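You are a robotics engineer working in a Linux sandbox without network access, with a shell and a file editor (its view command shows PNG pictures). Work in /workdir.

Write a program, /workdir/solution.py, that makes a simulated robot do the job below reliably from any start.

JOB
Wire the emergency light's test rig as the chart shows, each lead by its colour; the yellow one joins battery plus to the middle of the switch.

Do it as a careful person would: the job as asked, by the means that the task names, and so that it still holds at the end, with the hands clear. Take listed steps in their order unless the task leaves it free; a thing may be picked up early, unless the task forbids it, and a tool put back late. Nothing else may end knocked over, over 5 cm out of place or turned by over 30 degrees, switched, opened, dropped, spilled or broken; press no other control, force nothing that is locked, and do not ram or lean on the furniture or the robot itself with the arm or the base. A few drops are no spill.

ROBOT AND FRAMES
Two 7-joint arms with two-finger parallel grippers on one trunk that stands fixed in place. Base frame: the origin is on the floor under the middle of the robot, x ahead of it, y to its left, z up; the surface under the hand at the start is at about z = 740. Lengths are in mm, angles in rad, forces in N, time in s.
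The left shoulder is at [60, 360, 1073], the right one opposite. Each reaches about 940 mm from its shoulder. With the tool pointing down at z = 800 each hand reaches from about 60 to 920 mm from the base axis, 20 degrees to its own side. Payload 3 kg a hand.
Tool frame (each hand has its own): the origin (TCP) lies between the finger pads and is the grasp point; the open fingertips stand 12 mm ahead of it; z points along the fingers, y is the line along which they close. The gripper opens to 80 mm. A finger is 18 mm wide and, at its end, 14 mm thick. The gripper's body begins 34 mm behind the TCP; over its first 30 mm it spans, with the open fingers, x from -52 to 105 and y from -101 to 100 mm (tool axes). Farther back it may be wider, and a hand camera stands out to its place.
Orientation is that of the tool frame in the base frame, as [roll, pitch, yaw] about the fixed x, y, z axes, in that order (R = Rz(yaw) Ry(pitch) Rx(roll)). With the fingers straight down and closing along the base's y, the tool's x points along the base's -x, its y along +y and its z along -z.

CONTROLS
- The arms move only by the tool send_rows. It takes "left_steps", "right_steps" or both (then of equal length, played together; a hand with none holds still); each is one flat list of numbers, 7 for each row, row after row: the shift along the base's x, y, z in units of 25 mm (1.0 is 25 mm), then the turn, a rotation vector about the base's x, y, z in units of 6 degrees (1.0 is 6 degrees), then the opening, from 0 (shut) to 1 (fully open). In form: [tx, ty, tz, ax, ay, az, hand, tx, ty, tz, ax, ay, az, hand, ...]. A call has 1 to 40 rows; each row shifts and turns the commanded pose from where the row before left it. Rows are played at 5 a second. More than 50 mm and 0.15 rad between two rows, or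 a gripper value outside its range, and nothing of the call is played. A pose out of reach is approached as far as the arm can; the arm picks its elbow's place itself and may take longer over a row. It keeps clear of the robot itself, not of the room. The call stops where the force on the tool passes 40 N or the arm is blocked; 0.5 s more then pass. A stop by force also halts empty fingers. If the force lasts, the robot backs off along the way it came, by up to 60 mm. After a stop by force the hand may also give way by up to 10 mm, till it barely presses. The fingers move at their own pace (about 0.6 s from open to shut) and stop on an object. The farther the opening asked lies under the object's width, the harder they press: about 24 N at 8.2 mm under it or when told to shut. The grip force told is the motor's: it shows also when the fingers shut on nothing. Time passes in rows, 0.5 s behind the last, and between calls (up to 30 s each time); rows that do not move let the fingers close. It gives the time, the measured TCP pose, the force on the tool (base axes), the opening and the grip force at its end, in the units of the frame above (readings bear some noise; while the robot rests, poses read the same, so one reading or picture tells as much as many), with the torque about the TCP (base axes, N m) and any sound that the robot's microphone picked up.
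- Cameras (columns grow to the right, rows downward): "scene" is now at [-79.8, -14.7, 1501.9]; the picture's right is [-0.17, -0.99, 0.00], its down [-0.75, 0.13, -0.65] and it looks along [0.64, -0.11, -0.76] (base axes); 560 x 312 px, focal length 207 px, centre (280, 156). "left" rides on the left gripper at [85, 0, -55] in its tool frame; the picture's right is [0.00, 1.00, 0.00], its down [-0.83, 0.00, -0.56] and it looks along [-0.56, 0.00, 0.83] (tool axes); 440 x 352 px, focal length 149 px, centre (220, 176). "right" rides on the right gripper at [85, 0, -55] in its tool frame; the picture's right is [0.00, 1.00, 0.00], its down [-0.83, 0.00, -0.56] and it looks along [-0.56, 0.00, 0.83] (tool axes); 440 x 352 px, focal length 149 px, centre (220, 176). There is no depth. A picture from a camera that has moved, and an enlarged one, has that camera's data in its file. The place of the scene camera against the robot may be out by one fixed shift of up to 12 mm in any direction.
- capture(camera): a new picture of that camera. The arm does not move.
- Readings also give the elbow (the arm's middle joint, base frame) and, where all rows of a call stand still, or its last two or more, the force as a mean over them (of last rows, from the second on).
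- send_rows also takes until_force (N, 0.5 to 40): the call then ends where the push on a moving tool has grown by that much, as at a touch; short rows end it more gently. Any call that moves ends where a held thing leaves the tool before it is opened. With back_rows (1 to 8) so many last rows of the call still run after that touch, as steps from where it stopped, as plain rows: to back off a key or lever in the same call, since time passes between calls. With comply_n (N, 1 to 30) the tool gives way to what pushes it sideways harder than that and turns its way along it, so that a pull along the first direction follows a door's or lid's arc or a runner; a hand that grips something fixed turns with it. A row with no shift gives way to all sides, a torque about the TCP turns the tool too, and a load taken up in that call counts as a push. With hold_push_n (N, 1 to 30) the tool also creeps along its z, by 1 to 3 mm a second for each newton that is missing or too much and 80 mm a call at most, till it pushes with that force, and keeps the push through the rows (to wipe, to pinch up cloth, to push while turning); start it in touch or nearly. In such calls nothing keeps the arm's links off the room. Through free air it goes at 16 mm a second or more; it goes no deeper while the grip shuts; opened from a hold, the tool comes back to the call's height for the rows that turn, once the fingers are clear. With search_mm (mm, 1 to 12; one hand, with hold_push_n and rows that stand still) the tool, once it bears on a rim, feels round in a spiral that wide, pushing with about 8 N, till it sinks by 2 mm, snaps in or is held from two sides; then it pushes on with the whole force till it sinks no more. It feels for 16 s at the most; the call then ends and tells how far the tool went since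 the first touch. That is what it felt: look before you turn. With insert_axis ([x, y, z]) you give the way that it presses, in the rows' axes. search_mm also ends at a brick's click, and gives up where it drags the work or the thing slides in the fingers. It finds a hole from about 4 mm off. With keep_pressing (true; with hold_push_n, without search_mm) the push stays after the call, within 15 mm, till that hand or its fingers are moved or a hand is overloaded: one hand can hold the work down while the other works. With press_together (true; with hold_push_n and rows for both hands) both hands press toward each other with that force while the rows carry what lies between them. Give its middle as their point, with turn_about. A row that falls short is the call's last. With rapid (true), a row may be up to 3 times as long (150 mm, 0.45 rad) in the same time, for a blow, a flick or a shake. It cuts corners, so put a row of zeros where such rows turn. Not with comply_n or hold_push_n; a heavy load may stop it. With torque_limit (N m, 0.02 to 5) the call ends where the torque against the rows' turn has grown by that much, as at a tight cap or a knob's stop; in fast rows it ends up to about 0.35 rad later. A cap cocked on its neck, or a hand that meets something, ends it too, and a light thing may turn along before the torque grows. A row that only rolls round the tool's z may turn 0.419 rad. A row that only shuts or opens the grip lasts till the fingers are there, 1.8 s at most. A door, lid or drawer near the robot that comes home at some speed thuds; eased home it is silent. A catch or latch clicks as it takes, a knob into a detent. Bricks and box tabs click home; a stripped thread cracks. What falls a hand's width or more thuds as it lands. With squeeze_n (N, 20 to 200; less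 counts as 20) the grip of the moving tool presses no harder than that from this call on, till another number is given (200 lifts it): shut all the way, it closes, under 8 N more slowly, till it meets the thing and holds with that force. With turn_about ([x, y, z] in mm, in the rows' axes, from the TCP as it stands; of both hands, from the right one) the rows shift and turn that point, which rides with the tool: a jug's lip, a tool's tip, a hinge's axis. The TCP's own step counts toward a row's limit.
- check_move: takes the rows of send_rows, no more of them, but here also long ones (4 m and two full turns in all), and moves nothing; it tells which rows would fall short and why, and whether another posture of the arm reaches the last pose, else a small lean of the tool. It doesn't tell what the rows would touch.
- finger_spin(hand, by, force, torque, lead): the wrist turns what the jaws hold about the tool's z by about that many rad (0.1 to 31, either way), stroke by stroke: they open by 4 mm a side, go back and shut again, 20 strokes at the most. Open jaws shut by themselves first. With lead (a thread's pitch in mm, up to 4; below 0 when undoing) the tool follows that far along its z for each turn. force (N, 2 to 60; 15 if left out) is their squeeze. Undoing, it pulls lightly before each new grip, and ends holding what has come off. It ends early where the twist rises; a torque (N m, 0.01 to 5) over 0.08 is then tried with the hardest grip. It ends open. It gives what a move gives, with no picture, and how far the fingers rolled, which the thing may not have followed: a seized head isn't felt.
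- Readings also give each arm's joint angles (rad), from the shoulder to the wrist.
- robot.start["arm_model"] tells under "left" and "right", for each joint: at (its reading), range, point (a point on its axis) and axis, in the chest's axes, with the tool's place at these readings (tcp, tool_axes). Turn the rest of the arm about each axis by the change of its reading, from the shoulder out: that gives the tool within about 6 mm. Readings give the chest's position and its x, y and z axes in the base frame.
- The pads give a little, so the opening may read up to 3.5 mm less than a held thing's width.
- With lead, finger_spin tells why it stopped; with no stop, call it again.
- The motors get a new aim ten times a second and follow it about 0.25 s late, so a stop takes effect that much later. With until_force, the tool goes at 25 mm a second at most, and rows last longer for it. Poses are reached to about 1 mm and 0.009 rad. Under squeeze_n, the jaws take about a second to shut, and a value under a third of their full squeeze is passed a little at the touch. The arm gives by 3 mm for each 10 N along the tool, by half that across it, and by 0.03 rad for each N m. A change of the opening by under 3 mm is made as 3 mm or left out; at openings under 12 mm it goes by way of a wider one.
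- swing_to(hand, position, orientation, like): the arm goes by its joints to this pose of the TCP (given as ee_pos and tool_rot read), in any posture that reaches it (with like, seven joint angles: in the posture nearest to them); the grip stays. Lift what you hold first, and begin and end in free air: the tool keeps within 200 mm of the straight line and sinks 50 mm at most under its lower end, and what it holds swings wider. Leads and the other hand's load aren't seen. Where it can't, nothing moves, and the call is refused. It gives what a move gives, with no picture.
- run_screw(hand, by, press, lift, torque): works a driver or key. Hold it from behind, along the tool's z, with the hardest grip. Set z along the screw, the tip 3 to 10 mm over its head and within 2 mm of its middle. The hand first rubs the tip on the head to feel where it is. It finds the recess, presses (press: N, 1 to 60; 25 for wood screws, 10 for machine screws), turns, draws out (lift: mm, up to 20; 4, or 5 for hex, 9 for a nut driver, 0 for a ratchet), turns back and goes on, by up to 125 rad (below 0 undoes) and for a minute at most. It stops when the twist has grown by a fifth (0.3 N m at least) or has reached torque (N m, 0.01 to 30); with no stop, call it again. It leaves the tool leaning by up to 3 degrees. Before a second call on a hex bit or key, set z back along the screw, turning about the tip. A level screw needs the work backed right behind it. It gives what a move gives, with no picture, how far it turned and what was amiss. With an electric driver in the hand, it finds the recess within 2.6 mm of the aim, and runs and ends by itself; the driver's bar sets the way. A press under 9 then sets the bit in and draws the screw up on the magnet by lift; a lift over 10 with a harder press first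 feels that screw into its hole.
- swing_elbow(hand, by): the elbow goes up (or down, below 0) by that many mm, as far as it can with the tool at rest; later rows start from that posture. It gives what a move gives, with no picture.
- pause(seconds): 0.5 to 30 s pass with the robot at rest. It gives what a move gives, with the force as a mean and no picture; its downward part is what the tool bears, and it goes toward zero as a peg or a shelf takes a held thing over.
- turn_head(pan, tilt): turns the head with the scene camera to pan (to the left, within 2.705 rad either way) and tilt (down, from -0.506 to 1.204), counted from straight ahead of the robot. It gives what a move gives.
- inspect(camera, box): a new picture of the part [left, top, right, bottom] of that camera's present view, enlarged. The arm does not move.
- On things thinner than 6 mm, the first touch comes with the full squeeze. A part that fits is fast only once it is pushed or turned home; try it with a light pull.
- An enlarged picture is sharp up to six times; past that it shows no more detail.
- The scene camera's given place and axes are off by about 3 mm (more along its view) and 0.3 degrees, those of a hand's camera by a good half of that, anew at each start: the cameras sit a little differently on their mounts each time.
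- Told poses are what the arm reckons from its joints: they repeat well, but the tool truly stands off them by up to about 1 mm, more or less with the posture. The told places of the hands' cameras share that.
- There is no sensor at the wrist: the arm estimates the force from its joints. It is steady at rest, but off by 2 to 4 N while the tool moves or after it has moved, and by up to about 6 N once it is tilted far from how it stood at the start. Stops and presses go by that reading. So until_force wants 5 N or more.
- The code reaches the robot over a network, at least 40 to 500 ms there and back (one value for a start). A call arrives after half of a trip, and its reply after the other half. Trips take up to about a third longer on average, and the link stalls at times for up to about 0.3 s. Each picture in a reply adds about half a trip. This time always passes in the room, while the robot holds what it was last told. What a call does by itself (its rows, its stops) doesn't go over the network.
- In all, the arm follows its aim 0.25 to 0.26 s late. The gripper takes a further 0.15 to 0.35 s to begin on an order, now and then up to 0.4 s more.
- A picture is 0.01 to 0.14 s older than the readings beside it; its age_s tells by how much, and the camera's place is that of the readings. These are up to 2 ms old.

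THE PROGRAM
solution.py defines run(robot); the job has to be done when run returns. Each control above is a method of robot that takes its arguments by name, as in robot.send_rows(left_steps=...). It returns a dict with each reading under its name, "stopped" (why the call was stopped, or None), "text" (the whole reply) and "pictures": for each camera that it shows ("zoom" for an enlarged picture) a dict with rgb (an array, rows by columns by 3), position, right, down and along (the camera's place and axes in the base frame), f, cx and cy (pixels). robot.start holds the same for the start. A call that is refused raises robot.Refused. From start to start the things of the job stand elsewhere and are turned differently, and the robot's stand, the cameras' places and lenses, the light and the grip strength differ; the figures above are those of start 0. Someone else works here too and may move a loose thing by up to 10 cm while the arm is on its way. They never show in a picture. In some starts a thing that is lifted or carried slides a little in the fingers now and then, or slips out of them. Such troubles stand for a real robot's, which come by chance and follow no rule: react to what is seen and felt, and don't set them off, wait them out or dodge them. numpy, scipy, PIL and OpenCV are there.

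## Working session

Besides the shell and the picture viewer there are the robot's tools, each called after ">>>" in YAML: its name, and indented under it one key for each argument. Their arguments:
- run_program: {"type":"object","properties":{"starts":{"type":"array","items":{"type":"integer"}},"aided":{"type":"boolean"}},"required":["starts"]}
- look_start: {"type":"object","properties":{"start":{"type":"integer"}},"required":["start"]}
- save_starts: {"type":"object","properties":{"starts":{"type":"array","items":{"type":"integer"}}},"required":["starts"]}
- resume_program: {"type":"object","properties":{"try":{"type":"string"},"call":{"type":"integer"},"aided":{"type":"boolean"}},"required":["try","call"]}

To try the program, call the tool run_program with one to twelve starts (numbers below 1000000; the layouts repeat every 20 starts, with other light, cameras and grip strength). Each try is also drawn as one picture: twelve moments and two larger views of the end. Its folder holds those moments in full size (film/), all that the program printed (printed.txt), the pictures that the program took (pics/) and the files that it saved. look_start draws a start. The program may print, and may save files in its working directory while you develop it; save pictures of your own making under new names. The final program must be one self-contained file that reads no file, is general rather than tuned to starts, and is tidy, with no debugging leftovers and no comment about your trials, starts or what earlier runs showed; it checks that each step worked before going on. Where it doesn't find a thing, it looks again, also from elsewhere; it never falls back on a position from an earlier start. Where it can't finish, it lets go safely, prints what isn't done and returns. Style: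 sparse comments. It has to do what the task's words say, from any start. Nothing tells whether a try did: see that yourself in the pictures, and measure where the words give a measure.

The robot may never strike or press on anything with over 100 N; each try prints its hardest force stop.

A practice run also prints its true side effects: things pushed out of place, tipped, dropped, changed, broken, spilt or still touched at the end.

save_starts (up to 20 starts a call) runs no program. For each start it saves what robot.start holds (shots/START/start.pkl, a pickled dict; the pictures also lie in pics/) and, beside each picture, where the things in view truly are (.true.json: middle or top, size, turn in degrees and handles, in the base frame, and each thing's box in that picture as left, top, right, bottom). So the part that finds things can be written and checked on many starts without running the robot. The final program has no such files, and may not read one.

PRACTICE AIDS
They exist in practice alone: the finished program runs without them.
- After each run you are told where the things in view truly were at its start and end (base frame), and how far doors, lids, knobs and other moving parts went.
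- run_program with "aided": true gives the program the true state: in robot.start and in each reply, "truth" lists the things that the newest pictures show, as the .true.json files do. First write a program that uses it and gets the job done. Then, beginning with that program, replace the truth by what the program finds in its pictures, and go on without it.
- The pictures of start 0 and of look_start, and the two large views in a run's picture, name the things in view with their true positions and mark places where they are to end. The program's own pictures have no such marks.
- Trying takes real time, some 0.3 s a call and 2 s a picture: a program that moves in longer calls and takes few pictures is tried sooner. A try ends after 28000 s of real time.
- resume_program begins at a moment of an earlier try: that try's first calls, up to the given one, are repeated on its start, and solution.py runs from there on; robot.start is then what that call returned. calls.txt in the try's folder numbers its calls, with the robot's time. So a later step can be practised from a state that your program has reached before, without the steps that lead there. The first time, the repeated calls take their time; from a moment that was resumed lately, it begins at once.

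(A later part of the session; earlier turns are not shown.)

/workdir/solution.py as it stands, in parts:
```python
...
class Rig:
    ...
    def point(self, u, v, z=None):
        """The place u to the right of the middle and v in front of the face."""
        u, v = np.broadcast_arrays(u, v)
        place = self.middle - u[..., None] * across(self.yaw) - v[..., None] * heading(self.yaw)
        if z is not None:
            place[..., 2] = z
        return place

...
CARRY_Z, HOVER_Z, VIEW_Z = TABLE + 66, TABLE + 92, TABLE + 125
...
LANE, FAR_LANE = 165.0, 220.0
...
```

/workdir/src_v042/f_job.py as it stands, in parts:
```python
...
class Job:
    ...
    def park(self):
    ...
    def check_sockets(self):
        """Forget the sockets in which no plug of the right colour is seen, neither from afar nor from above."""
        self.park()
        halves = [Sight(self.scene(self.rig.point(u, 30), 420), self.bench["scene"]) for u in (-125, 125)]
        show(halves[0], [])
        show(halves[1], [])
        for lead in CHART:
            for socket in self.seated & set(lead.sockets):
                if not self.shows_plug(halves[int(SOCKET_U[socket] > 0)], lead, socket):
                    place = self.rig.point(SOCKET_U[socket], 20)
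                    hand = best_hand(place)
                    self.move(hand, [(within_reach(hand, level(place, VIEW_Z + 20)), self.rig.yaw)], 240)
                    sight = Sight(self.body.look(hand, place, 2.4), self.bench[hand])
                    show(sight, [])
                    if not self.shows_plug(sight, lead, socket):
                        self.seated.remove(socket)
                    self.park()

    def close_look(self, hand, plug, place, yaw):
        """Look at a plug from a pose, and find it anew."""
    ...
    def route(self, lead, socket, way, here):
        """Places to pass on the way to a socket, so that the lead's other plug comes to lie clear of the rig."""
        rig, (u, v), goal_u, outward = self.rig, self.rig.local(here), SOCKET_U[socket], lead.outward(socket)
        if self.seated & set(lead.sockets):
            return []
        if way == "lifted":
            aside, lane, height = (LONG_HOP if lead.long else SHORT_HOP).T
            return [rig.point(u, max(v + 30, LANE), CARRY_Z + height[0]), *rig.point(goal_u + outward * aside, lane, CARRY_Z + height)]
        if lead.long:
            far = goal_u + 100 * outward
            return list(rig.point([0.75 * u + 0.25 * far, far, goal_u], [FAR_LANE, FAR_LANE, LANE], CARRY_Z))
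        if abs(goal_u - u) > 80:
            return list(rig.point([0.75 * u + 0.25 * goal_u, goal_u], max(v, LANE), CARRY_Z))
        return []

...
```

```bash
cd /workdir && python - <<'E'
p='src/f_job.py'; s=open(p).read()
old='''                        self.seated.remove(socket)
                    self.park()
'''
assert s.count(old)==1
s=s.replace(old,'''                        self.seated.remove(socket)
                        self.setbacks[lead] += 1
                    self.park()
''')
old='''            return [rig.point(u, max(v + 30, LANE), CARRY_Z + height[0]), *rig.point(goal_u + outward * aside, lane, CARRY_Z + height)]
'''
assert s.count(old)==1
s=s.replace(old,'''            top = rig.point(u, max(v + 30, LANE), CARRY_Z + height[0])
            return [top, *rig.point(goal_u + outward * aside, lane, CARRY_Z + height)]
''')
open(p,'w').write(s)
E
python strip.py; python -c "import solution"; cp solution.py final_a.py; md5sum solution.py
```

```text
unused: ['_', '__init__', 'run']
undefined: ['trouble']
1208 lines, longest 128
b90b1ad3e656162225479afed22dbdfd  solution.py
```

>>> run_program:
  starts: [1000,2301,3402,4503,5604,6705,7806,8907,10008,21109,32210,43311]

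```text
start 1000: the program ran to its end; ended at 1011 s after 481 calls; force stops 0; side effects: none; picture: runs/043_start1000/film.png
truly, at the start (base frame, mm): white patch lead middle [591.0, 301.0, 742.0]; white plug middle [699.0, 288.0, 746.0], turned -110.0 degrees; white plug middle [683.0, 242.0, 746.0], turned -110.0 degrees; red patch lead middle [514.0, 124.0, 743.0]; red plug middle [569.0, 175.0, 746.0], turned -65.0 degrees; red plug middle [589.0, 132.0, 746.0], turned -65.0 degrees; black patch lead middle [578.0, 101.0, 743.0]; black plug middle [659.0, 118.0, 746.0], turned -111.0 degrees; black plug middle [642.0, 73.0, 746.0], turned -111.0 degrees; blue patch lead middle [519.0, -36.0, 743.0]; blue plug middle [580.0, 6.0, 746.0], turned -74.0 degrees; blue plug middle [593.0, -40.0, 746.0], turned -74.0 degrees; purple patch lead middle [550.0, -127.0, 743.0]; purple plug middle [623.0, -111.0, 746.0], turned -96.0 degrees; purple plug middle [618.0, -159.0, 746.0], turned -96.0 degrees; black patch lead middle [531.0, -303.0, 743.0]
truly, at the end (base frame, mm): white patch lead middle [629.0, -28.0, 760.0]; white plug middle [723.0, 64.0, 776.0], turned -90.0 degrees; white plug middle [723.0, -124.0, 776.0], turned -90.0 degrees; red patch lead middle [725.0, 95.0, 777.0]; red plug middle [693.0, 102.0, 754.0], turned 146.0 degrees; red plug middle [695.0, 147.0, 746.0], turned -141.0 degrees; black patch lead middle [668.0, 148.0, 799.0]; black plug middle [723.0, 206.0, 776.0], turned -90.0 degrees; black plug middle [723.0, 96.0, 776.0], turned 90.0 degrees; blue patch lead middle [653.0, 11.0, 769.0]; blue plug middle [723.0, 32.0, 776.0], turned -90.0 degrees; blue plug middle [723.0, -14.0, 776.0], turned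 -90.0 degrees; purple patch lead middle [655.0, -115.0, 765.0]; purple plug middle [723.0, -78.0, 776.0], turned -90.0 degrees; purple plug middle [723.0, -156.0, 776.0], turned -90.0 degrees; black patch lead middle [653.0, -209.0, 771.0]
Setback with the black lead: a plug was pulled out of its socket.
Setback with the red lead: the fingers did not get hold of a plug alone.
Setback with the red lead: the fingers did not get hold of a plug alone.
Setback with the red lead: the fingers did not get hold of a plug alone.
Setback with the red lead: the fingers did not get hold of a plug alone.
Setback with the red lead: the fingers did not get hold of a plug alone.
Setback with the red lead: the fingers did not get hold of a plug alone.
Setback with the red lead: the fingers did not get hold of a plug alone.
Setback with the red lead: the fingers did not get hold of a plug alone.
Setback with the red lead: the fingers did not get hold of a plug alone.
Setback with the red lead: the fingers did not get hold of a plug alone.
Setback with the red lead: the fingers did not get hold of a plug alone.
Setback with the red lead: the fingers did not get hold of a plug alone.
Not done: the red lead is not plugged into 12 V +.

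start 2301: the program ran to its end; ended at 456 s after 261 calls; force stops 0; side effects: none; picture: runs/043_start2301/film.png
truly, at the start (base frame, mm): white patch lead middle [475.0, 230.0, 742.0]; white plug middle [583.0, 246.0, 746.0], turned -94.0 degrees; white plug middle [580.0, 199.0, 746.0], turned -94.0 degrees; red patch lead middle [456.0, 112.0, 743.0]; red plug middle [528.0, 133.0, 746.0], turned -93.0 degrees; red plug middle [525.0, 85.0, 746.0], turned -93.0 degrees; black patch lead middle [504.0, 12.0, 743.0]; black plug middle [574.0, 50.0, 746.0], turned -79.0 degrees; black plug middle [583.0, 2.0, 746.0], turned -79.0 degrees; blue patch lead middle [502.0, -89.0, 743.0]; blue plug middle [575.0, -73.0, 746.0], turned -97.0 degrees; blue plug middle [569.0, -121.0, 746.0], turned -97.0 degrees; purple patch lead middle [511.0, -255.0, 743.0]; purple plug middle [562.0, -200.0, 746.0], turned -62.0 degrees; purple plug middle [585.0, -243.0, 746.0], turned -62.0 degrees; black patch lead middle [368.0, -250.0, 743.0]
truly, at the end (base frame, mm): white patch lead middle [529.0, -79.0, 759.0]; white plug middle [623.0, 14.0, 776.0], turned -90.0 degrees; white plug middle [623.0, -174.0, 776.0], turned -90.0 degrees; red patch lead middle [553.0, 101.0, 770.0]; red plug middle [623.0, 124.0, 776.0], turned -90.0 degrees; red plug middle [623.0, 78.0, 776.0], turned -90.0 degrees; black patch lead middle [554.0, 101.0, 760.0]; black plug middle [623.0, 156.0, 776.0], turned -90.0 degrees; black plug middle [623.0, 46.0, 776.0], turned -90.0 degrees; blue patch lead middle [553.0, -40.0, 770.0]; blue plug middle [623.0, -18.0, 776.0], turned -91.0 degrees; blue plug middle [623.0, -64.0, 776.0], turned -90.0 degrees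; purple patch lead middle [556.0, -163.0, 764.0]; purple plug middle [623.0, -128.0, 776.0], turned -90.0 degrees; purple plug middle [623.0, -206.0, 776.0], turned -90.0 degrees; black patch lead middle [553.0, -260.0, 770.0]

start 3402: the program ran to its end; ended at 479 s after 252 calls; force stops 0; side effects: none; picture: runs/043_start3402/film.png
truly, at the start (base frame, mm): white patch lead middle [442.0, 409.0, 742.0]; white plug middle [541.0, 454.0, 746.0], turned -78.0 degrees; white plug middle [551.0, 407.0, 746.0], turned -78.0 degrees; red patch lead middle [474.0, 305.0, 743.0]; red plug middle [546.0, 326.0, 746.0], turned -93.0 degrees; red plug middle [544.0, 278.0, 746.0], turned -93.0 degrees; black patch lead middle [398.0, 237.0, 743.0]; black plug middle [477.0, 234.0, 746.0], turned -110.0 degrees; black plug middle [461.0, 189.0, 746.0], turned -110.0 degrees; blue patch lead middle [499.0, 161.0, 743.0]; blue plug middle [562.0, 203.0, 746.0], turned -77.0 degrees; blue plug middle [572.0, 156.0, 746.0], turned -77.0 degrees; purple patch lead middle [482.0, 14.0, 743.0]; purple plug middle [554.0, 35.0, 746.0], turned -93.0 degrees; purple plug middle [551.0, -13.0, 746.0], turned -93.0 degrees; black patch lead middle [481.0, -63.0, 743.0]
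truly, at the end (base frame, mm): white patch lead middle [529.0, 120.0, 759.0]; white plug middle [623.0, 214.0, 776.0], turned -90.0 degrees; white plug middle [623.0, 26.0, 776.0], turned -90.0 degrees; red patch lead middle [553.0, 301.0, 770.0]; red plug middle [623.0, 324.0, 776.0], turned -90.0 degrees; red plug middle [623.0, 278.0, 776.0], turned -90.0 degrees; black patch lead middle [553.0, 302.0, 763.0]; black plug middle [623.0, 356.0, 776.0], turned -90.0 degrees; black plug middle [623.0, 246.0, 776.0], turned -90.0 degrees; blue patch lead middle [553.0, 155.0, 770.0]; blue plug middle [623.0, 182.0, 776.0], turned -90.0 degrees; blue plug middle [623.0, 136.0, 776.0], turned -90.0 degrees; purple patch lead middle [555.0, 35.0, 765.0]; purple plug middle [623.0, 72.0, 776.0], turned -90.0 degrees; purple plug middle [623.0, -6.0, 776.0], turned -90.0 degrees; black patch lead middle [553.0, -59.0, 770.0]

start 4503: the program ran to its end; ended at 542 s after 264 calls; force stops 0; side effects: none; picture: runs/043_start4503/film.png
truly, at the start (base frame, mm): white patch lead middle [398.0, 453.0, 742.0]; white plug middle [501.0, 416.0, 746.0], turned -123.0 degrees; white plug middle [475.0, 376.0, 746.0], turned -123.0 degrees; red patch lead middle [302.0, 357.0, 743.0]; red plug middle [376.0, 370.0, 746.0], turned -99.0 degrees; red plug middle [369.0, 323.0, 746.0], turned -99.0 degrees; black patch lead middle [360.0, 295.0, 743.0]; black plug middle [441.0, 288.0, 746.0], turned -119.0 degrees; black plug middle [418.0, 246.0, 746.0], turned -119.0 degrees; blue patch lead middle [385.0, 130.0, 743.0]; blue plug middle [446.0, 172.0, 746.0], turned -74.0 degrees; blue plug middle [460.0, 126.0, 746.0], turned -75.0 degrees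; purple patch lead middle [400.0, 71.0, 743.0]; purple plug middle [475.0, 66.0, 746.0], turned -113.0 degrees; purple plug middle [456.0, 22.0, 746.0], turned -113.0 degrees; black patch lead middle [342.0, -101.0, 743.0]
truly, at the end (base frame, mm): white patch lead middle [440.0, 122.0, 769.0]; white plug middle [523.0, 26.0, 776.0], turned -90.0 degrees; white plug middle [523.0, 214.0, 776.0], turned 90.0 degrees; red patch lead middle [454.0, 301.0, 767.0]; red plug middle [523.0, 324.0, 776.0], turned -90.0 degrees; red plug middle [523.0, 278.0, 776.0], turned -90.0 degrees; black patch lead middle [454.0, 297.0, 762.0]; black plug middle [523.0, 356.0, 776.0], turned -90.0 degrees; black plug middle [523.0, 246.0, 776.0], turned -90.0 degrees; blue patch lead middle [453.0, 159.0, 770.0]; blue plug middle [523.0, 182.0, 776.0], turned -90.0 degrees; blue plug middle [523.0, 136.0, 776.0], turned -90.0 degrees; purple patch lead middle [455.0, 34.0, 765.0]; purple plug middle [523.0, 72.0, 776.0], turned -90.0 degrees; purple plug middle [523.0, -6.0, 776.0], turned -90.0 degrees; black patch lead middle [453.0, -60.0, 766.0]

start 5604: the program ran to its end; ended at 504 s after 299 calls; force stops 0; side effects: none; picture: runs/043_start5604/film.png
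truly, at the start (base frame, mm): white patch lead middle [509.0, 269.0, 742.0]; white plug middle [617.0, 252.0, 746.0], turned -112.0 degrees; white plug middle [599.0, 207.0, 746.0], turned -112.0 degrees; red patch lead middle [480.0, 142.0, 743.0]; red plug middle [554.0, 153.0, 746.0], turned -101.0 degrees; red plug middle [545.0, 105.0, 746.0], turned -101.0 degrees; black patch lead middle [451.0, 12.0, 743.0]; black plug middle [525.0, 41.0, 746.0], turned -87.0 degrees; black plug middle [528.0, -7.0, 746.0], turned -87.0 degrees; blue patch lead middle [560.0, -85.0, 743.0]; blue plug middle [601.0, -23.0, 746.0], turned -52.0 degrees; blue plug middle [631.0, -61.0, 746.0], turned -52.0 degrees; purple patch lead middle [496.0, -219.0, 743.0]; purple plug middle [547.0, -165.0, 746.0], turned -62.0 degrees; purple plug middle [569.0, -207.0, 746.0], turned -62.0 degrees; black patch lead middle [470.0, -309.0, 743.0]
truly, at the end (base frame, mm): white patch lead middle [579.0, -79.0, 759.0]; white plug middle [673.0, 14.0, 776.0], turned -90.0 degrees; white plug middle [673.0, -174.0, 776.0], turned -90.0 degrees; red patch lead middle [603.0, 101.0, 770.0]; red plug middle [673.0, 124.0, 776.0], turned -90.0 degrees; red plug middle [673.0, 78.0, 776.0], turned -90.0 degrees; black patch lead middle [602.0, 102.0, 767.0]; black plug middle [673.0, 156.0, 776.0], turned -90.0 degrees; black plug middle [673.0, 46.0, 776.0], turned -90.0 degrees; blue patch lead middle [603.0, -40.0, 771.0]; blue plug middle [673.0, -18.0, 776.0], turned -90.0 degrees; blue plug middle [673.0, -64.0, 776.0], turned -91.0 degrees; purple patch lead middle [605.0, -166.0, 765.0]; purple plug middle [673.0, -128.0, 776.0], turned -90.0 degrees; purple plug middle [673.0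, -206.0, 776.0], turned -90.0 degrees; black patch lead middle [605.0, -259.0, 762.0]
Setback with the black lead: the plug did not go into battery -.

start 6705: the program ran to its end; ended at 436 s after 253 calls; force stops 0; side effects: none; picture: runs/043_start6705/film.png
truly, at the start (base frame, mm): white patch lead middle [348.0, 335.0, 742.0]; white plug middle [437.0, 398.0, 746.0], turned -67.0 degrees; white plug middle [455.0, 354.0, 746.0], turned -67.0 degrees; red patch lead middle [368.0, 278.0, 743.0]; red plug middle [436.0, 309.0, 746.0], turned -84.0 degrees; red plug middle [441.0, 261.0, 746.0], turned -84.0 degrees; black patch lead middle [409.0, 127.0, 743.0]; black plug middle [484.0, 155.0, 746.0], turned -87.0 degrees; black plug middle [486.0, 107.0, 746.0], turned -87.0 degrees; blue patch lead middle [310.0, 44.0, 743.0]; blue plug middle [369.0, 90.0, 746.0], turned -71.0 degrees; blue plug middle [385.0, 45.0, 746.0], turned -71.0 degrees; purple patch lead middle [411.0, -131.0, 743.0]; purple plug middle [477.0, -96.0, 746.0], turned -80.0 degrees; purple plug middle [485.0, -143.0, 746.0], turned -80.0 degrees; black patch lead middle [259.0, -104.0, 743.0]
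truly, at the end (base frame, mm): white patch lead middle [429.0, 71.0, 759.0]; white plug middle [523.0, 164.0, 776.0], turned -90.0 degrees; white plug middle [523.0, -24.0, 776.0], turned -90.0 degrees; red patch lead middle [453.0, 250.0, 771.0]; red plug middle [523.0, 274.0, 776.0], turned -90.0 degrees; red plug middle [523.0, 228.0, 776.0], turned -90.0 degrees; black patch lead middle [452.0, 251.0, 765.0]; black plug middle [523.0, 306.0, 776.0], turned -90.0 degrees; black plug middle [523.0, 196.0, 776.0], turned -90.0 degrees; blue patch lead middle [453.0, 110.0, 771.0]; blue plug middle [523.0, 132.0, 776.0], turned -90.0 degrees; blue plug middle [523.0, 86.0, 776.0], turned -90.0 degrees; purple patch lead middle [455.0, -17.0, 766.0]; purple plug middle [523.0, 22.0, 776.0], turned -90.0 degrees; purple plug middle [523.0, -56.0, 776.0], turned -90.0 degrees; black patch lead middle [453.0, -112.0, 771.0]

start 7806: the program ran to its end; ended at 476 s after 258 calls; force stops 0; side effects: none; picture: runs/043_start7806/film.png
truly, at the start (base frame, mm): white patch lead middle [340.0, 400.0, 742.0]; white plug middle [447.0, 421.0, 746.0], turned -92.0 degrees; white plug middle [445.0, 373.0, 746.0], turned -92.0 degrees; red patch lead middle [419.0, 246.0, 743.0]; red plug middle [471.0, 300.0, 746.0], turned -63.0 degrees; red plug middle [493.0, 258.0, 746.0], turned -63.0 degrees; black patch lead middle [428.0, 188.0, 743.0]; black plug middle [503.0, 214.0, 746.0], turned -88.0 degrees; black plug middle [505.0, 166.0, 746.0], turned -88.0 degrees; blue patch lead middle [369.0, 69.0, 743.0]; blue plug middle [442.0, 84.0, 746.0], turned -97.0 degrees; blue plug middle [436.0, 36.0, 746.0], turned -97.0 degrees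; purple patch lead middle [466.0, -34.0, 743.0]; purple plug middle [514.0, 23.0, 746.0], turned -59.0 degrees; purple plug middle [539.0, -18.0, 746.0], turned -59.0 degrees; black patch lead middle [451.0, -101.0, 743.0]
truly, at the end (base frame, mm): white patch lead middle [479.0, 71.0, 759.0]; white plug middle [573.0, 164.0, 776.0], turned -90.0 degrees; white plug middle [573.0, -24.0, 776.0], turned -90.0 degrees; red patch lead middle [505.0, 249.0, 762.0]; red plug middle [573.0, 274.0, 777.0], turned -89.0 degrees; red plug middle [573.0, 228.0, 775.0], turned -91.0 degrees; black patch lead middle [502.0, 251.0, 765.0]; black plug middle [573.0, 306.0, 776.0], turned -90.0 degrees; black plug middle [573.0, 196.0, 776.0], turned -90.0 degrees; blue patch lead middle [503.0, 109.0, 770.0]; blue plug middle [573.0, 132.0, 776.0], turned -90.0 degrees; blue plug middle [573.0, 86.0, 776.0], turned -90.0 degrees; purple patch lead middle [505.0, -17.0, 767.0]; purple plug middle [573.0, 22.0, 776.0], turned -90.0 degrees; purple plug middle [573.0, -56.0, 776.0], turned -90.0 degrees; black patch lead middle [503.0, -110.0, 769.0]

start 8907: the program ran to its end; ended at 689 s after 373 calls; force stops 0; side effects: none; picture: runs/043_start8907/film.png
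truly, at the start (base frame, mm): white patch lead middle [514.0, 439.0, 742.0]; white plug middle [620.0, 465.0, 746.0], turned -89.0 degrees; white plug middle [621.0, 417.0, 746.0], turned -89.0 degrees; red patch lead middle [566.0, 379.0, 743.0]; red plug middle [638.0, 360.0, 746.0], turned -124.0 degrees; red plug middle [612.0, 320.0, 746.0], turned -124.0 degrees; black patch lead middle [515.0, 231.0, 743.0]; black plug middle [584.0, 271.0, 746.0], turned -77.0 degrees; black plug middle [594.0, 224.0, 746.0], turned -77.0 degrees; blue patch lead middle [555.0, 80.0, 743.0]; blue plug middle [612.0, 129.0, 746.0], turned -68.0 degrees; blue plug middle [630.0, 84.0, 746.0], turned -68.0 degrees; purple patch lead middle [604.0, 35.0, 743.0]; purple plug middle [675.0, 33.0, 746.0], turned -109.0 degrees; purple plug middle [659.0, -13.0, 746.0], turned -109.0 degrees; black patch lead middle [489.0, 17.0, 743.0]
truly, at the end (base frame, mm): white patch lead middle [629.0, 121.0, 759.0]; white plug middle [723.0, 214.0, 776.0], turned -90.0 degrees; white plug middle [723.0, 26.0, 776.0], turned -90.0 degrees; red patch lead middle [653.0, 301.0, 769.0]; red plug middle [723.0, 324.0, 776.0], turned -90.0 degrees; red plug middle [723.0, 278.0, 776.0], turned -90.0 degrees; black patch lead middle [654.0, 300.0, 761.0]; black plug middle [723.0, 356.0, 776.0], turned -90.0 degrees; black plug middle [723.0, 246.0, 776.0], turned -90.0 degrees; blue patch lead middle [658.0, 150.0, 759.0]; blue plug middle [723.0, 182.0, 776.0], turned -88.0 degrees; blue plug middle [723.0, 136.0, 776.0], turned -90.0 degrees; purple patch lead middle [657.0, 37.0, 765.0]; purple plug middle [723.0, 72.0, 776.0], turned -90.0 degrees; purple plug middle [723.0, -6.0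, 776.0], turned -90.0 degrees; black patch lead middle [654.0, -61.0, 764.0]
Setback with the blue lead: the plug did not go into relay 30.
Setback with the blue lead: the plug did not go into relay 30.
Setback with the blue lead: the blue plug is no longer where it was.

start 10008: the program ran to its end; ended at 447 s after 252 calls; force stops 0; side effects: none; picture: runs/043_start10008/film.png
truly, at the start (base frame, mm): white patch lead middle [434.0, 354.0, 742.0]; white plug middle [521.0, 410.0, 746.0], turned -60.0 degrees; white plug middle [545.0, 369.0, 746.0], turned -60.0 degrees; red patch lead middle [295.0, 282.0, 743.0]; red plug middle [362.0, 315.0, 746.0], turned -83.0 degrees; red plug middle [368.0, 267.0, 746.0], turned -83.0 degrees; black patch lead middle [367.0, 224.0, 743.0]; black plug middle [441.0, 255.0, 746.0], turned -85.0 degrees; black plug middle [445.0, 207.0, 746.0], turned -85.0 degrees; blue patch lead middle [346.0, 86.0, 743.0]; blue plug middle [415.0, 115.0, 746.0], turned -86.0 degrees; blue plug middle [418.0, 67.0, 746.0], turned -86.0 degrees; purple patch lead middle [402.0, 22.0, 743.0]; purple plug middle [477.0, 19.0, 746.0], turned -111.0 degrees; purple plug middle [459.0, -26.0, 746.0], turned -111.0 degrees; black patch lead middle [395.0, -95.0, 743.0]
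truly, at the end (base frame, mm): white patch lead middle [458.0, 65.0, 768.0]; white plug middle [523.0, -24.0, 776.0], turned -90.0 degrees; white plug middle [523.0, 164.0, 776.0], turned 90.0 degrees; red plug middle [523.0, 274.0, 776.0], turned -90.0 degrees; red plug middle [523.0, 228.0, 776.0], turned -90.0 degrees; black patch lead middle [453.0, 253.0, 765.0]; black plug middle [523.0, 306.0, 776.0], turned -90.0 degrees; black plug middle [523.0, 196.0, 776.0], turned -90.0 degrees; blue patch lead middle [453.0, 110.0, 770.0]; blue plug middle [523.0, 132.0, 776.0], turned -90.0 degrees; blue plug middle [523.0, 86.0, 776.0], turned -90.0 degrees; purple patch lead middle [454.0, -17.0, 770.0]; purple plug middle [523.0, 22.0, 776.0], turned -89.0 degrees; purple plug middle [523.0, -56.0, 776.0], turned -90.0 degrees; black patch lead middle [453.0, -110.0, 770.0]; black plug middle [523.0, -88.0, 776.0], turned -90.0 degrees

start 21109: the program ran to its end; ended at 468 s after 281 calls; force stops 0; side effects: none; picture: runs/043_start21109/film.png
truly, at the start (base frame, mm): white patch lead middle [569.0, 308.0, 743.0]; white plug middle [655.0, 375.0, 746.0], turned -65.0 degrees; white plug middle [676.0, 332.0, 746.0], turned -65.0 degrees; red patch lead middle [565.0, 265.0, 743.0]; red plug middle [637.0, 283.0, 746.0], turned -94.0 degrees; red plug middle [633.0, 235.0, 746.0], turned -94.0 degrees; black patch lead middle [537.0, 123.0, 743.0]; black plug middle [613.0, 148.0, 746.0], turned -90.0 degrees; black plug middle [613.0, 100.0, 746.0], turned -89.0 degrees; blue patch lead middle [517.0, 50.0, 743.0]; blue plug middle [592.0, 42.0, 746.0], turned -115.0 degrees; blue plug middle [571.0, -2.0, 746.0], turned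 -115.0 degrees; purple patch lead middle [551.0, -62.0, 743.0]; purple plug middle [625.0, -53.0, 746.0], turned -102.0 degrees; purple plug middle [615.0, -100.0, 746.0], turned -102.0 degrees; black patch lead middle [425.0, -130.0, 743.0]
truly, at the end (base frame, mm): white patch lead middle [579.0, 17.0, 759.0]; white plug middle [673.0, 114.0, 776.0], turned -90.0 degrees; white plug middle [673.0, -74.0, 776.0], turned -90.0 degrees; red patch lead middle [605.0, 202.0, 762.0]; red plug middle [673.0, 224.0, 776.0], turned -90.0 degrees; red plug middle [673.0, 178.0, 776.0], turned -90.0 degrees; black patch lead middle [602.0, 200.0, 762.0]; black plug middle [672.0, 256.0, 775.0], turned -89.0 degrees; black plug middle [673.0, 146.0, 776.0], turned -90.0 degrees; blue patch lead middle [603.0, 59.0, 770.0]; blue plug middle [673.0, 82.0, 776.0], turned -90.0 degrees; blue plug middle [673.0, 36.0, 776.0], turned -90.0 degrees; purple patch lead middle [605.0, -66.0, 765.0]; purple plug middle [673.0, -28.0, 776.0], turned -90.0 degrees; purple plug middle [673.0, -106.0, 776.0], turned -90.0 degrees; black patch lead middle [603.0, -162.0, 770.0]
Setback with the white lead: the plug did not go into lamp A+.

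start 32210: the program ran to its end; ended at 498 s after 283 calls; force stops 0; side effects: none; picture: runs/043_start32210/film.png
truly, at the start (base frame, mm): white patch lead middle [367.0, 382.0, 742.0]; white plug middle [452.0, 451.0, 746.0], turned -64.0 degrees; white plug middle [473.0, 408.0, 746.0], turned -64.0 degrees; red patch lead middle [460.0, 320.0, 743.0]; red plug middle [532.0, 339.0, 746.0], turned -94.0 degrees; red plug middle [529.0, 291.0, 746.0], turned -94.0 degrees; black patch lead middle [460.0, 215.0, 743.0]; black plug middle [537.0, 235.0, 746.0], turned -93.0 degrees; black plug middle [534.0, 187.0, 746.0], turned -93.0 degrees; blue patch lead middle [468.0, 51.0, 743.0]; blue plug middle [524.0, 46.0, 746.0], turned -91.0 degrees; blue plug middle [523.0, -3.0, 746.0], turned -91.0 degrees; purple patch lead middle [372.0, 35.0, 743.0]; purple plug middle [446.0, 42.0, 746.0], turned -103.0 degrees; purple plug middle [435.0, -4.0, 746.0], turned -103.0 degrees; black patch lead middle [466.0, -96.0, 743.0]
truly, at the end (base frame, mm): white patch lead middle [479.0, 120.0, 759.0]; white plug middle [573.0, 214.0, 776.0], turned -90.0 degrees; white plug middle [573.0, 26.0, 776.0], turned -90.0 degrees; red patch lead middle [503.0, 300.0, 769.0]; red plug middle [573.0, 324.0, 776.0], turned -90.0 degrees; red plug middle [573.0, 278.0, 776.0], turned -90.0 degrees; black patch lead middle [502.0, 301.0, 765.0]; black plug middle [573.0, 356.0, 776.0], turned -90.0 degrees; black plug middle [573.0, 246.0, 776.0], turned -90.0 degrees; blue patch lead middle [517.0, 185.0, 763.0]; blue plug middle [573.0, 182.0, 776.0], turned -90.0 degrees; blue plug middle [573.0, 136.0, 776.0], turned -90.0 degrees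; purple patch lead middle [505.0, 34.0, 766.0]; purple plug middle [573.0, 72.0, 776.0], turned -90.0 degrees; purple plug middle [573.0, -6.0, 776.0], turned -90.0 degrees; black patch lead middle [503.0, -60.0, 770.0]
Setback with the purple lead: the plug did not go into switch I.

start 43311: the program ran to its end; ended at 426 s after 262 calls; force stops 0; side effects: none; picture: runs/043_start43311/film.png
truly, at the start (base frame, mm): white patch lead middle [391.0, 299.0, 742.0]; white plug middle [497.0, 321.0, 746.0], turned -87.0 degrees; white plug middle [496.0, 273.0, 746.0], turned -94.0 degrees; red patch lead middle [406.0, 239.0, 743.0]; red plug middle [480.0, 233.0, 746.0], turned -111.0 degrees; red plug middle [462.0, 190.0, 746.0], turned -114.0 degrees; black patch lead middle [426.0, 142.0, 743.0]; black plug middle [505.0, 141.0, 746.0], turned -109.0 degrees; black plug middle [490.0, 95.0, 746.0], turned -109.0 degrees; blue patch lead middle [437.0, 39.0, 743.0]; blue plug middle [511.0, 47.0, 746.0], turned -102.0 degrees; blue plug middle [501.0, 0.0, 746.0], turned -102.0 degrees; purple patch lead middle [472.0, -134.0, 743.0]; purple plug middle [528.0, -139.0, 746.0], turned -92.0 degrees; purple plug middle [527.0, -187.0, 746.0], turned -92.0 degrees; black patch lead middle [359.0, -134.0, 743.0]
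truly, at the end (base frame, mm): white patch lead middle [494.0, 25.0, 770.0]; white plug middle [573.0, -74.0, 776.0], turned -90.0 degrees; white plug middle [573.0, 114.0, 776.0], turned 90.0 degrees; red patch lead middle [503.0, 201.0, 770.0]; red plug middle [573.0, 224.0, 776.0], turned -90.0 degrees; red plug middle [573.0, 178.0, 776.0], turned -90.0 degrees; black patch lead middle [502.0, 202.0, 767.0]; black plug middle [573.0, 256.0, 776.0], turned -90.0 degrees; black plug middle [573.0, 146.0, 776.0], turned -90.0 degrees; blue patch lead middle [503.0, 60.0, 770.0]; blue plug middle [573.0, 82.0, 776.0], turned -90.0 degrees; blue plug middle [573.0, 36.0, 776.0], turned -90.0 degrees; purple patch lead middle [512.0, -47.0, 769.0]; purple plug middle [573.0, -28.0, 776.0], turned -90.0 degrees; purple plug middle [573.0, -106.0, 776.0], turned -90.0 degrees; black patch lead middle [505.0, -162.0, 762.0]
```

```bash
cd /workdir; cat seq.py; head -150 runs/043_start1000/calls.txt | cut -c1-150; ls runs/043_start1000/pics/*.png | head -50
```

```text
import sys,cv2,numpy as np,re
# usage: seq.py run cols scale t0 t1 [all]  -> overview pictures (or all pictures) between two times
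d,cols,sc,t0,t1=sys.argv[1],int(sys.argv[2]),float(sys.argv[3]),float(sys.argv[4]),float(sys.argv[5]); al=len(sys.argv)>6
L=open(f'runs/{d}/log.txt').read().split('\n'); t=0; items=[]; L=[l for l in L if not l.startswith(('gaps','options','pairing'))]
for k,l in enumerate(L):
    nxt=L[k+1] if k+1<len(L) else ''
    if l.startswith('=='): t=float(l.split()[1])
    if 'pic s' in l:
        ov=nxt.startswith(('==','NOT'))
        tt=float(nxt.split()[1]) if nxt.startswith('==') else t
        if t0<=tt<=t1 and (ov or al):
            im=cv2.imread(f'runs/{d}/{l.split()[1]}.jpg')
            if im.shape[1]>600 and not (al and sys.argv[6]=='paint'): im=im[:,:im.shape[1]//2]
            if ov and not al: im=im[10:290,30:530]
            im=cv2.resize(im,None,fx=sc,fy=sc,interpolation=cv2.INTER_AREA if sc<1 else cv2.INTER_CUBIC)
            cv2.putText(im,l.split()[1]+' '+(' '.join(nxt.split()[1:4]) if ov else ''),(3,13),0,.45,(0,255,255),1); items.append(im)
h=max(i.shape[0] for i in items);w=max(i.shape[1] for i in items)
M=np.zeros((-(-len(items)//cols)*h,cols*w,3),np.uint8)
for k,i in enumerate(items): r,c=divmod(k,cols); M[r*h:r*h+i.shape[0],c*w:c*w+i.shape[1]]=i
cv2.imwrite('pics/m.png',M)
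1 2.3 s send_rows
2 2.5 s capture
3 2.8 s inspect
4 5.7 s send_rows
5 5.9 s inspect
6 6.2 s capture
7 6.6 s inspect
8 6.9 s capture
9 7.2 s inspect
10 7.6 s inspect
11 11.3 s send_rows
12 11.5 s inspect
13 20.4 s send_rows
14 20.7 s inspect
15 22.3 s send_rows
16 22.5 s inspect
17 25.4 s send_rows
18 27.2 s send_rows
19 28.5 s send_rows
20 30.0 s send_rows
21 31.9 s send_rows
22 33.0 s send_rows
23 33.2 s inspect
24 34.9 s send_rows
25 38.2 s send_rows
26 39.9 s send_rows
27 44.4 s send_rows
28 44.7 s inspect
29 53.0 s send_rows
30 53.2 s inspect
31 55.4 s send_rows
32 55.6 s inspect
33 57.9 s send_rows
34 59.8 s send_rows
35 61.0 s send_rows
36 62.4 s send_rows
37 64.1 s send_rows
38 65.6 s send_rows
39 67.7 s send_rows
40 68.8 s send_rows
41 69.0 s inspect
42 70.8 s send_rows
43 74.1 s send_rows
44 75.8 s send_rows
45 78.9 s send_rows
46 79.2 s inspect
47 86.6 s send_rows
48 86.8 s inspect
49 89.0 s send_rows
50 89.2 s inspect
51 92.1 s send_rows
52 93.8 s send_rows
53 95.1 s send_rows
54 96.4 s send_rows
55 99.3 s send_rows
56 100.4 s send_rows
57 100.6 s inspect
58 102.2 s send_rows
59 105.5 s send_rows
60 107.5 s send_rows
61 111.2 s send_rows
62 111.4 s inspect
63 117.8 s send_rows
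64 118.0 s inspect
65 120.3 s send_rows
66 120.5 s inspect
67 123.5 s send_rows
68 125.2 s send_rows
69 126.6 s send_rows
70 127.9 s send_rows
71 129.8 s send_rows
72 131.0 s send_rows
73 131.2 s inspect
74 132.8 s send_rows
75 136.1 s send_rows
76 138.3 s send_rows
77 142.4 s send_rows
78 142.6 s inspect
79 148.3 s send_rows
80 148.5 s inspect
81 148.9 s inspect
82 151.6 s send_rows
83 151.8 s inspect
84 152.2 s inspect
85 155.2 s send_rows
86 168.5 s send_rows
87 168.7 s inspect
88 170.3 s send_rows
89 170.5 s inspect
90 172.7 s send_rows
91 174.4 s send_rows
92 175.7 s send_rows
93 178.0 s send_rows
94 182.7 s send_rows
95 183.8 s send_rows
96 186.4 s send_rows
97 187.5 s send_rows
98 188.8 s send_rows
99 191.1 s send_rows
100 192.2 s send_rows
101 194.3 s send_rows
102 195.4 s send_rows
103 198.2 s send_rows
104 199.4 s send_rows
105 200.7 s send_rows
106 204.8 s send_rows
107 207.4 s swing_to
108 207.6 s inspect
109 208.3 s inspect
110 212.2 s send_rows
111 212.4 s inspect
112 215.6 s send_rows
113 215.8 s inspect
114 221.7 s send_rows
115 221.9 s inspect
116 222.4 s inspect
117 224.3 s send_rows
118 224.5 s inspect
119 224.9 s inspect
120 228.6 s send_rows
121 240.3 s send_rows
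122 242.8 s send_rows
123 244.5 s send_rows
124 245.8 s send_rows
125 247.3 s send_rows
126 248.7 s send_rows
127 252.1 s send_rows
128 252.3 s inspect
129 259.0 s send_rows
130 259.2 s inspect
131 259.7 s inspect
132 262.1 s send_rows
133 262.4 s inspect
134 262.8 s inspect
135 265.7 s send_rows
136 277.6 s send_rows
137 279.3 s send_rows
138 281.1 s send_rows
139 282.4 s send_rows
140 283.9 s send_rows
141 285.2 s send_rows
142 288.6 s send_rows
143 288.8 s inspect
144 295.2 s send_rows
145 295.5 s inspect
146 295.9 s inspect
147 297.8 s send_rows
148 298.1 s inspect
149 298.5 s inspect
150 301.6 s send_rows
runs/043_start1000/pics/000_left.png
runs/043_start1000/pics/000_right.png
runs/043_start1000/pics/000_scene.png
runs/043_start1000/pics/002_scene.png
runs/043_start1000/pics/003_zoom.png
runs/043_start1000/pics/005_zoom.png
runs/043_start1000/pics/006_left.png
runs/043_start1000/pics/007_zoom.png
runs/043_start1000/pics/008_right.png
runs/043_start1000/pics/009_zoom.png
runs/043_start1000/pics/010_zoom.png
runs/043_start1000/pics/013_zoom.png
runs/043_start1000/pics/016_zoom.png
runs/043_start1000/pics/018_zoom.png
runs/043_start1000/pics/027_zoom.png
runs/043_start1000/pics/034_zoom.png
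runs/043_start1000/pics/037_zoom.png
runs/043_start1000/pics/039_zoom.png
runs/043_start1000/pics/050_zoom.png
runs/043_start1000/pics/057_zoom.png
runs/043_start1000/pics/060_zoom.png
runs/043_start1000/pics/062_zoom.png
runs/043_start1000/pics/071_zoom.png
runs/043_start1000/pics/078_zoom.png
runs/043_start1000/pics/081_zoom.png
runs/043_start1000/pics/083_zoom.png
runs/043_start1000/pics/091_zoom.png
runs/043_start1000/pics/098_zoom.png
runs/043_start1000/pics/100_zoom.png
runs/043_start1000/pics/101_zoom.png
runs/043_start1000/pics/104_zoom.png
runs/043_start1000/pics/105_zoom.png
runs/043_start1000/pics/109_zoom.png
runs/043_start1000/pics/111_zoom.png
runs/043_start1000/pics/133_zoom.png
runs/043_start1000/pics/134_zoom.png
runs/043_start1000/pics/137_zoom.png
runs/043_start1000/pics/139_zoom.png
runs/043_start1000/pics/141_zoom.png
runs/043_start1000/pics/142_zoom.png
runs/043_start1000/pics/145_zoom.png
runs/043_start1000/pics/146_zoom.png
runs/043_start1000/pics/156_zoom.png
runs/043_start1000/pics/159_zoom.png
runs/043_start1000/pics/160_zoom.png
runs/043_start1000/pics/162_zoom.png
runs/043_start1000/pics/163_zoom.png
runs/043_start1000/pics/173_zoom.png
runs/043_start1000/pics/176_zoom.png
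runs/043_start1000/pics/177_zoom.png
```

```bash
cd /workdir && cat > raw.py <<'E'
import sys,glob,cv2,numpy as np,os
# usage: raw.py run cols scale first last [scene] -> the program's own pictures with numbers in a range
d,cols,sc,a,b=sys.argv[1],int(sys.argv[2]),float(sys.argv[3]),int(sys.argv[4]),int(sys.argv[5]); items=[]
for f in sorted(glob.glob(f'runs/{d}/pics/*.png')):
    n=int(os.path.basename(f).split('_')[0])
    if a<=n<=b:
        im=cv2.imread(f)
        if len(sys.argv)>6 and im.shape[1]!=560: continue
        im=cv2.resize(im,None,fx=sc,fy=sc,interpolation=cv2.INTER_AREA if sc<1 else cv2.INTER_CUBIC)
        cv2.putText(im,str(n),(3,16),0,.55,(0,255,255),2); items.append(im)
h=max(i.shape[0] for i in items);w=max(i.shape[1] for i in items)
M=np.zeros((-(-len(items)//cols)*h,cols*w,3),np.uint8)
for k,i in enumerate(items): r,c=divmod(k,cols); M[r*h:r*h+i.shape[0],c*w:c*w+i.shape[1]]=i
cv2.imwrite('pics/m.png',M)
E
python raw.py 043_start1000 4 0.85 13 146
```

```text
(no output)
```

View /workdir/pics/m.png

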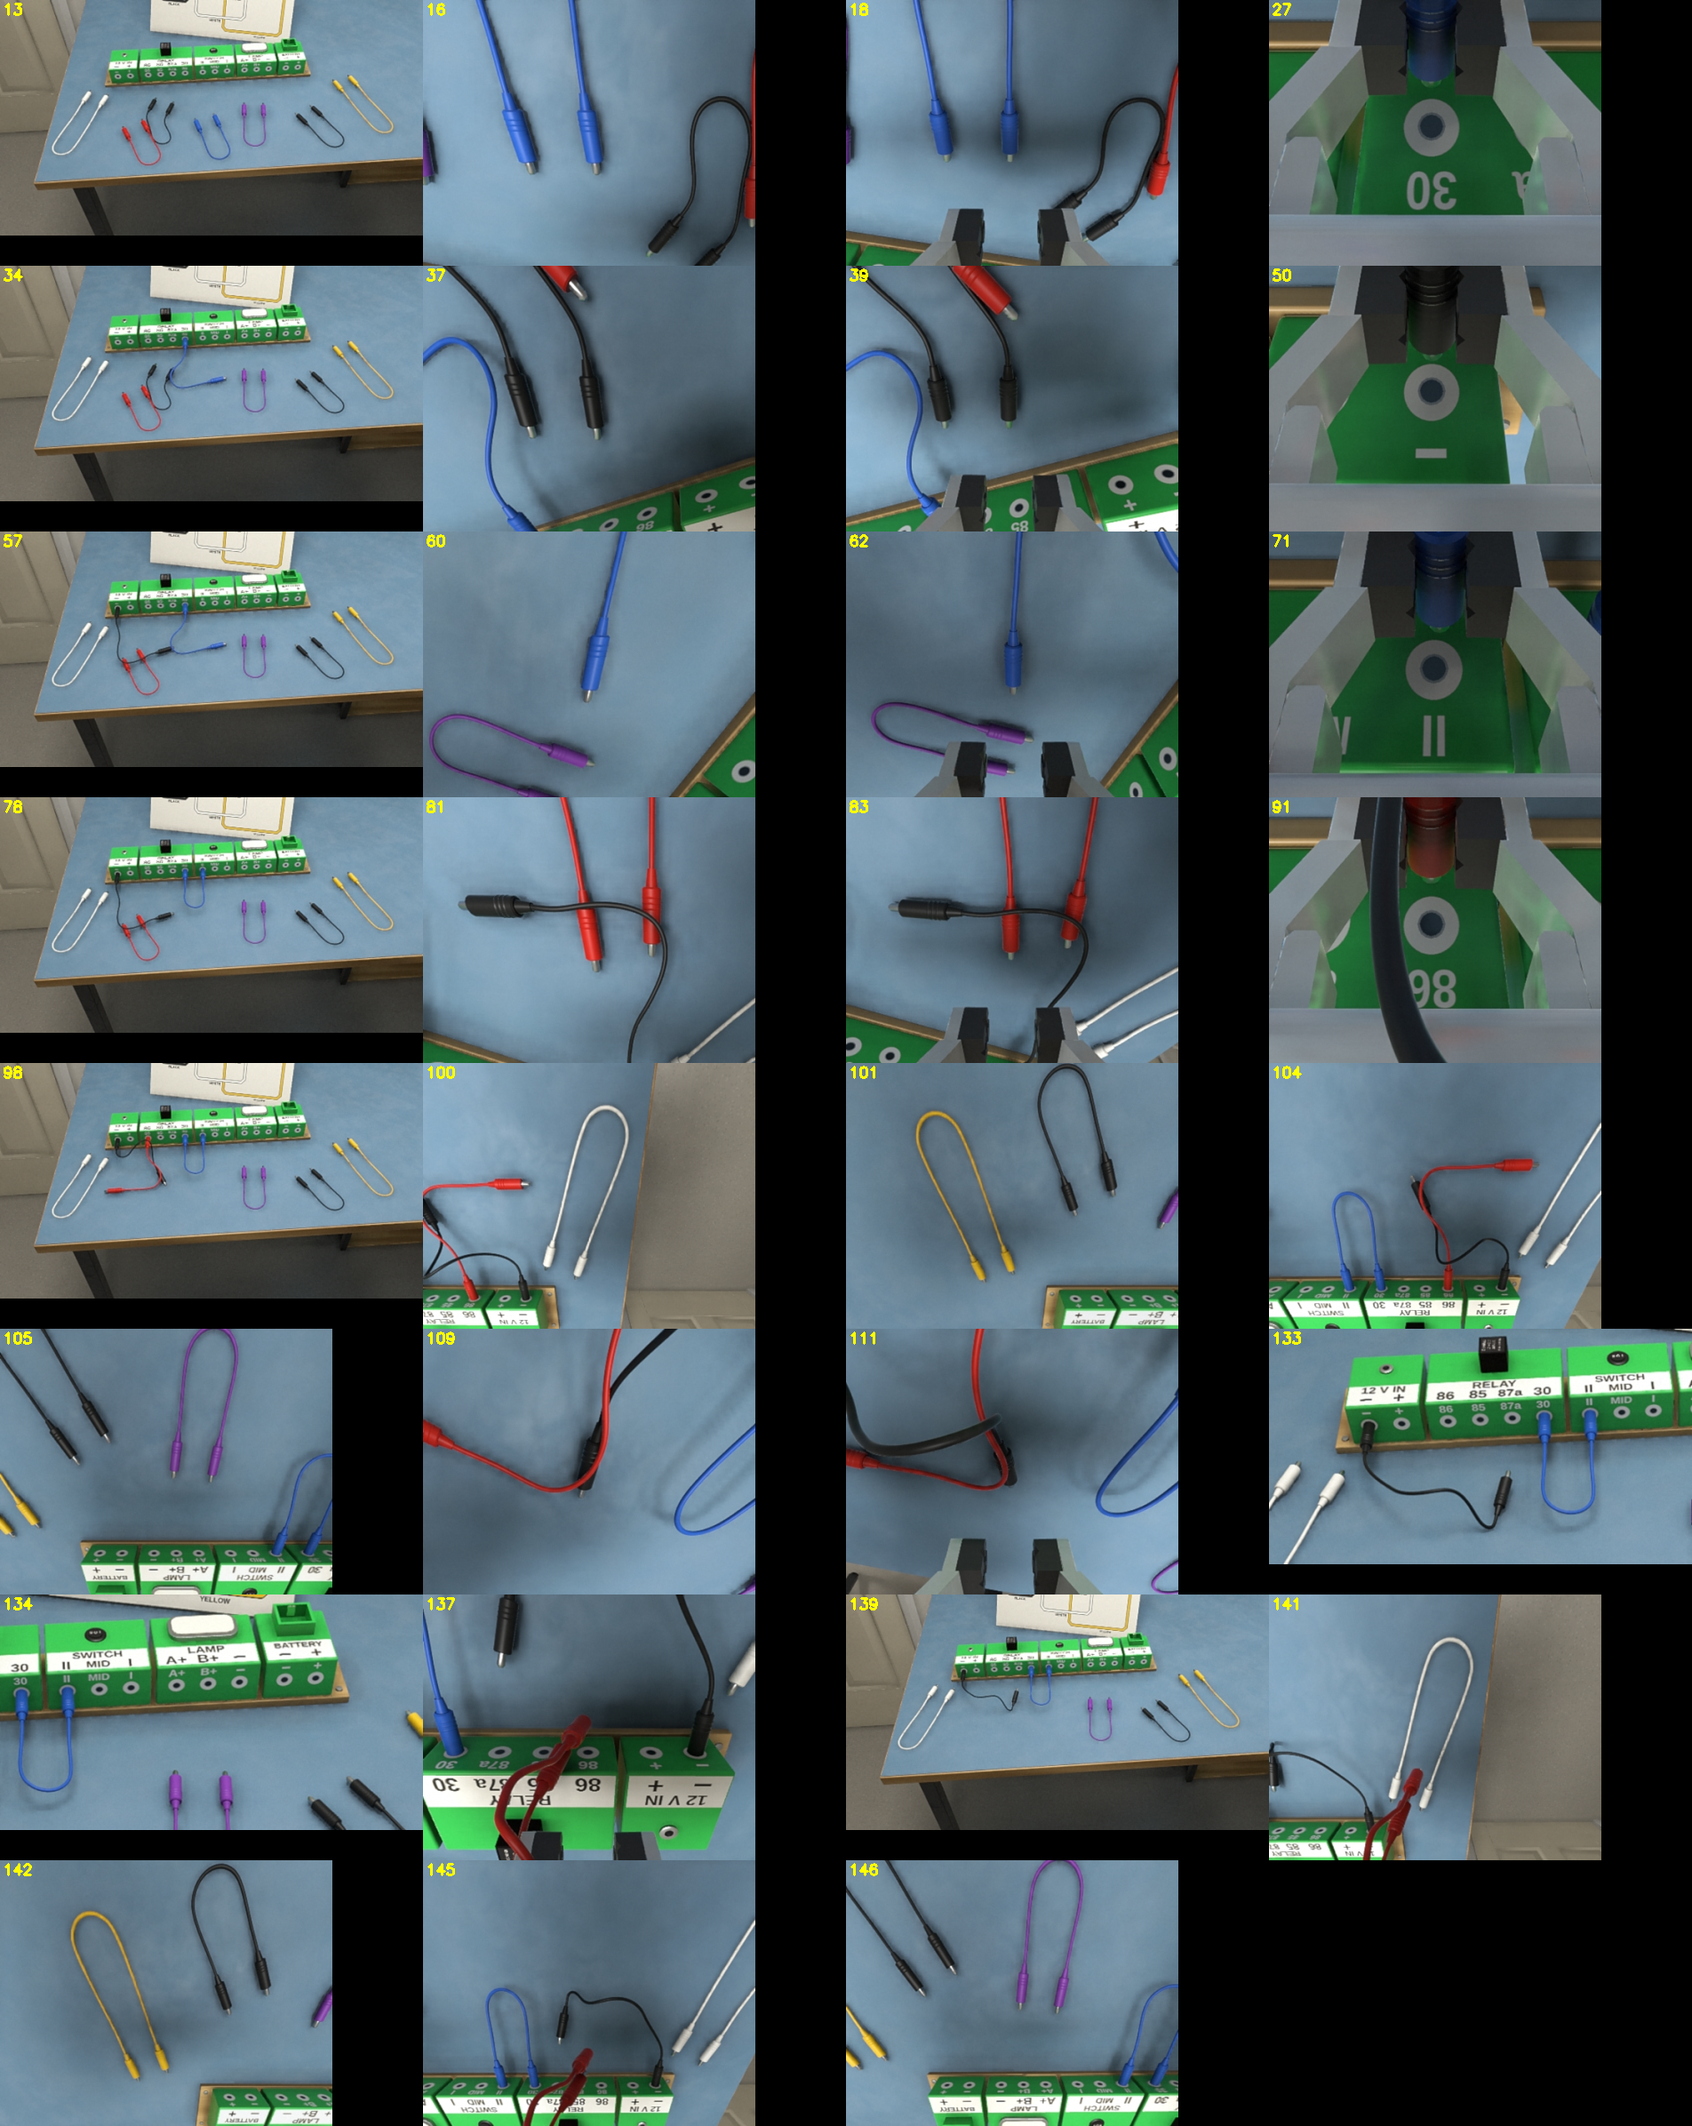

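```bash
cd /workdir && ls runs/043_start1000/pics/*.png | sed -n 43,75p | xargs -n1 basename | tr '\n' ' '; python raw.py 043_start1000 4 0.8 156 235
```

```text
156_zoom.png 159_zoom.png 160_zoom.png 162_zoom.png 163_zoom.png 173_zoom.png 176_zoom.png 177_zoom.png 179_zoom.png 180_zoom.png 190_zoom.png 193_zoom.png 194_zoom.png 196_zoom.png 197_zoom.png 208_zoom.png 210_zoom.png 211_zoom.png 214_zoom.png 215_zoom.png 218_zoom.png 220_zoom.png 236_zoom.png 244_zoom.png 246_zoom.png 247_zoom.png 250_zoom.png 251_zoom.png 262_zoom.png 264_zoom.png 265_zoom.png 267_zoom.png 268_zoom.png 
```

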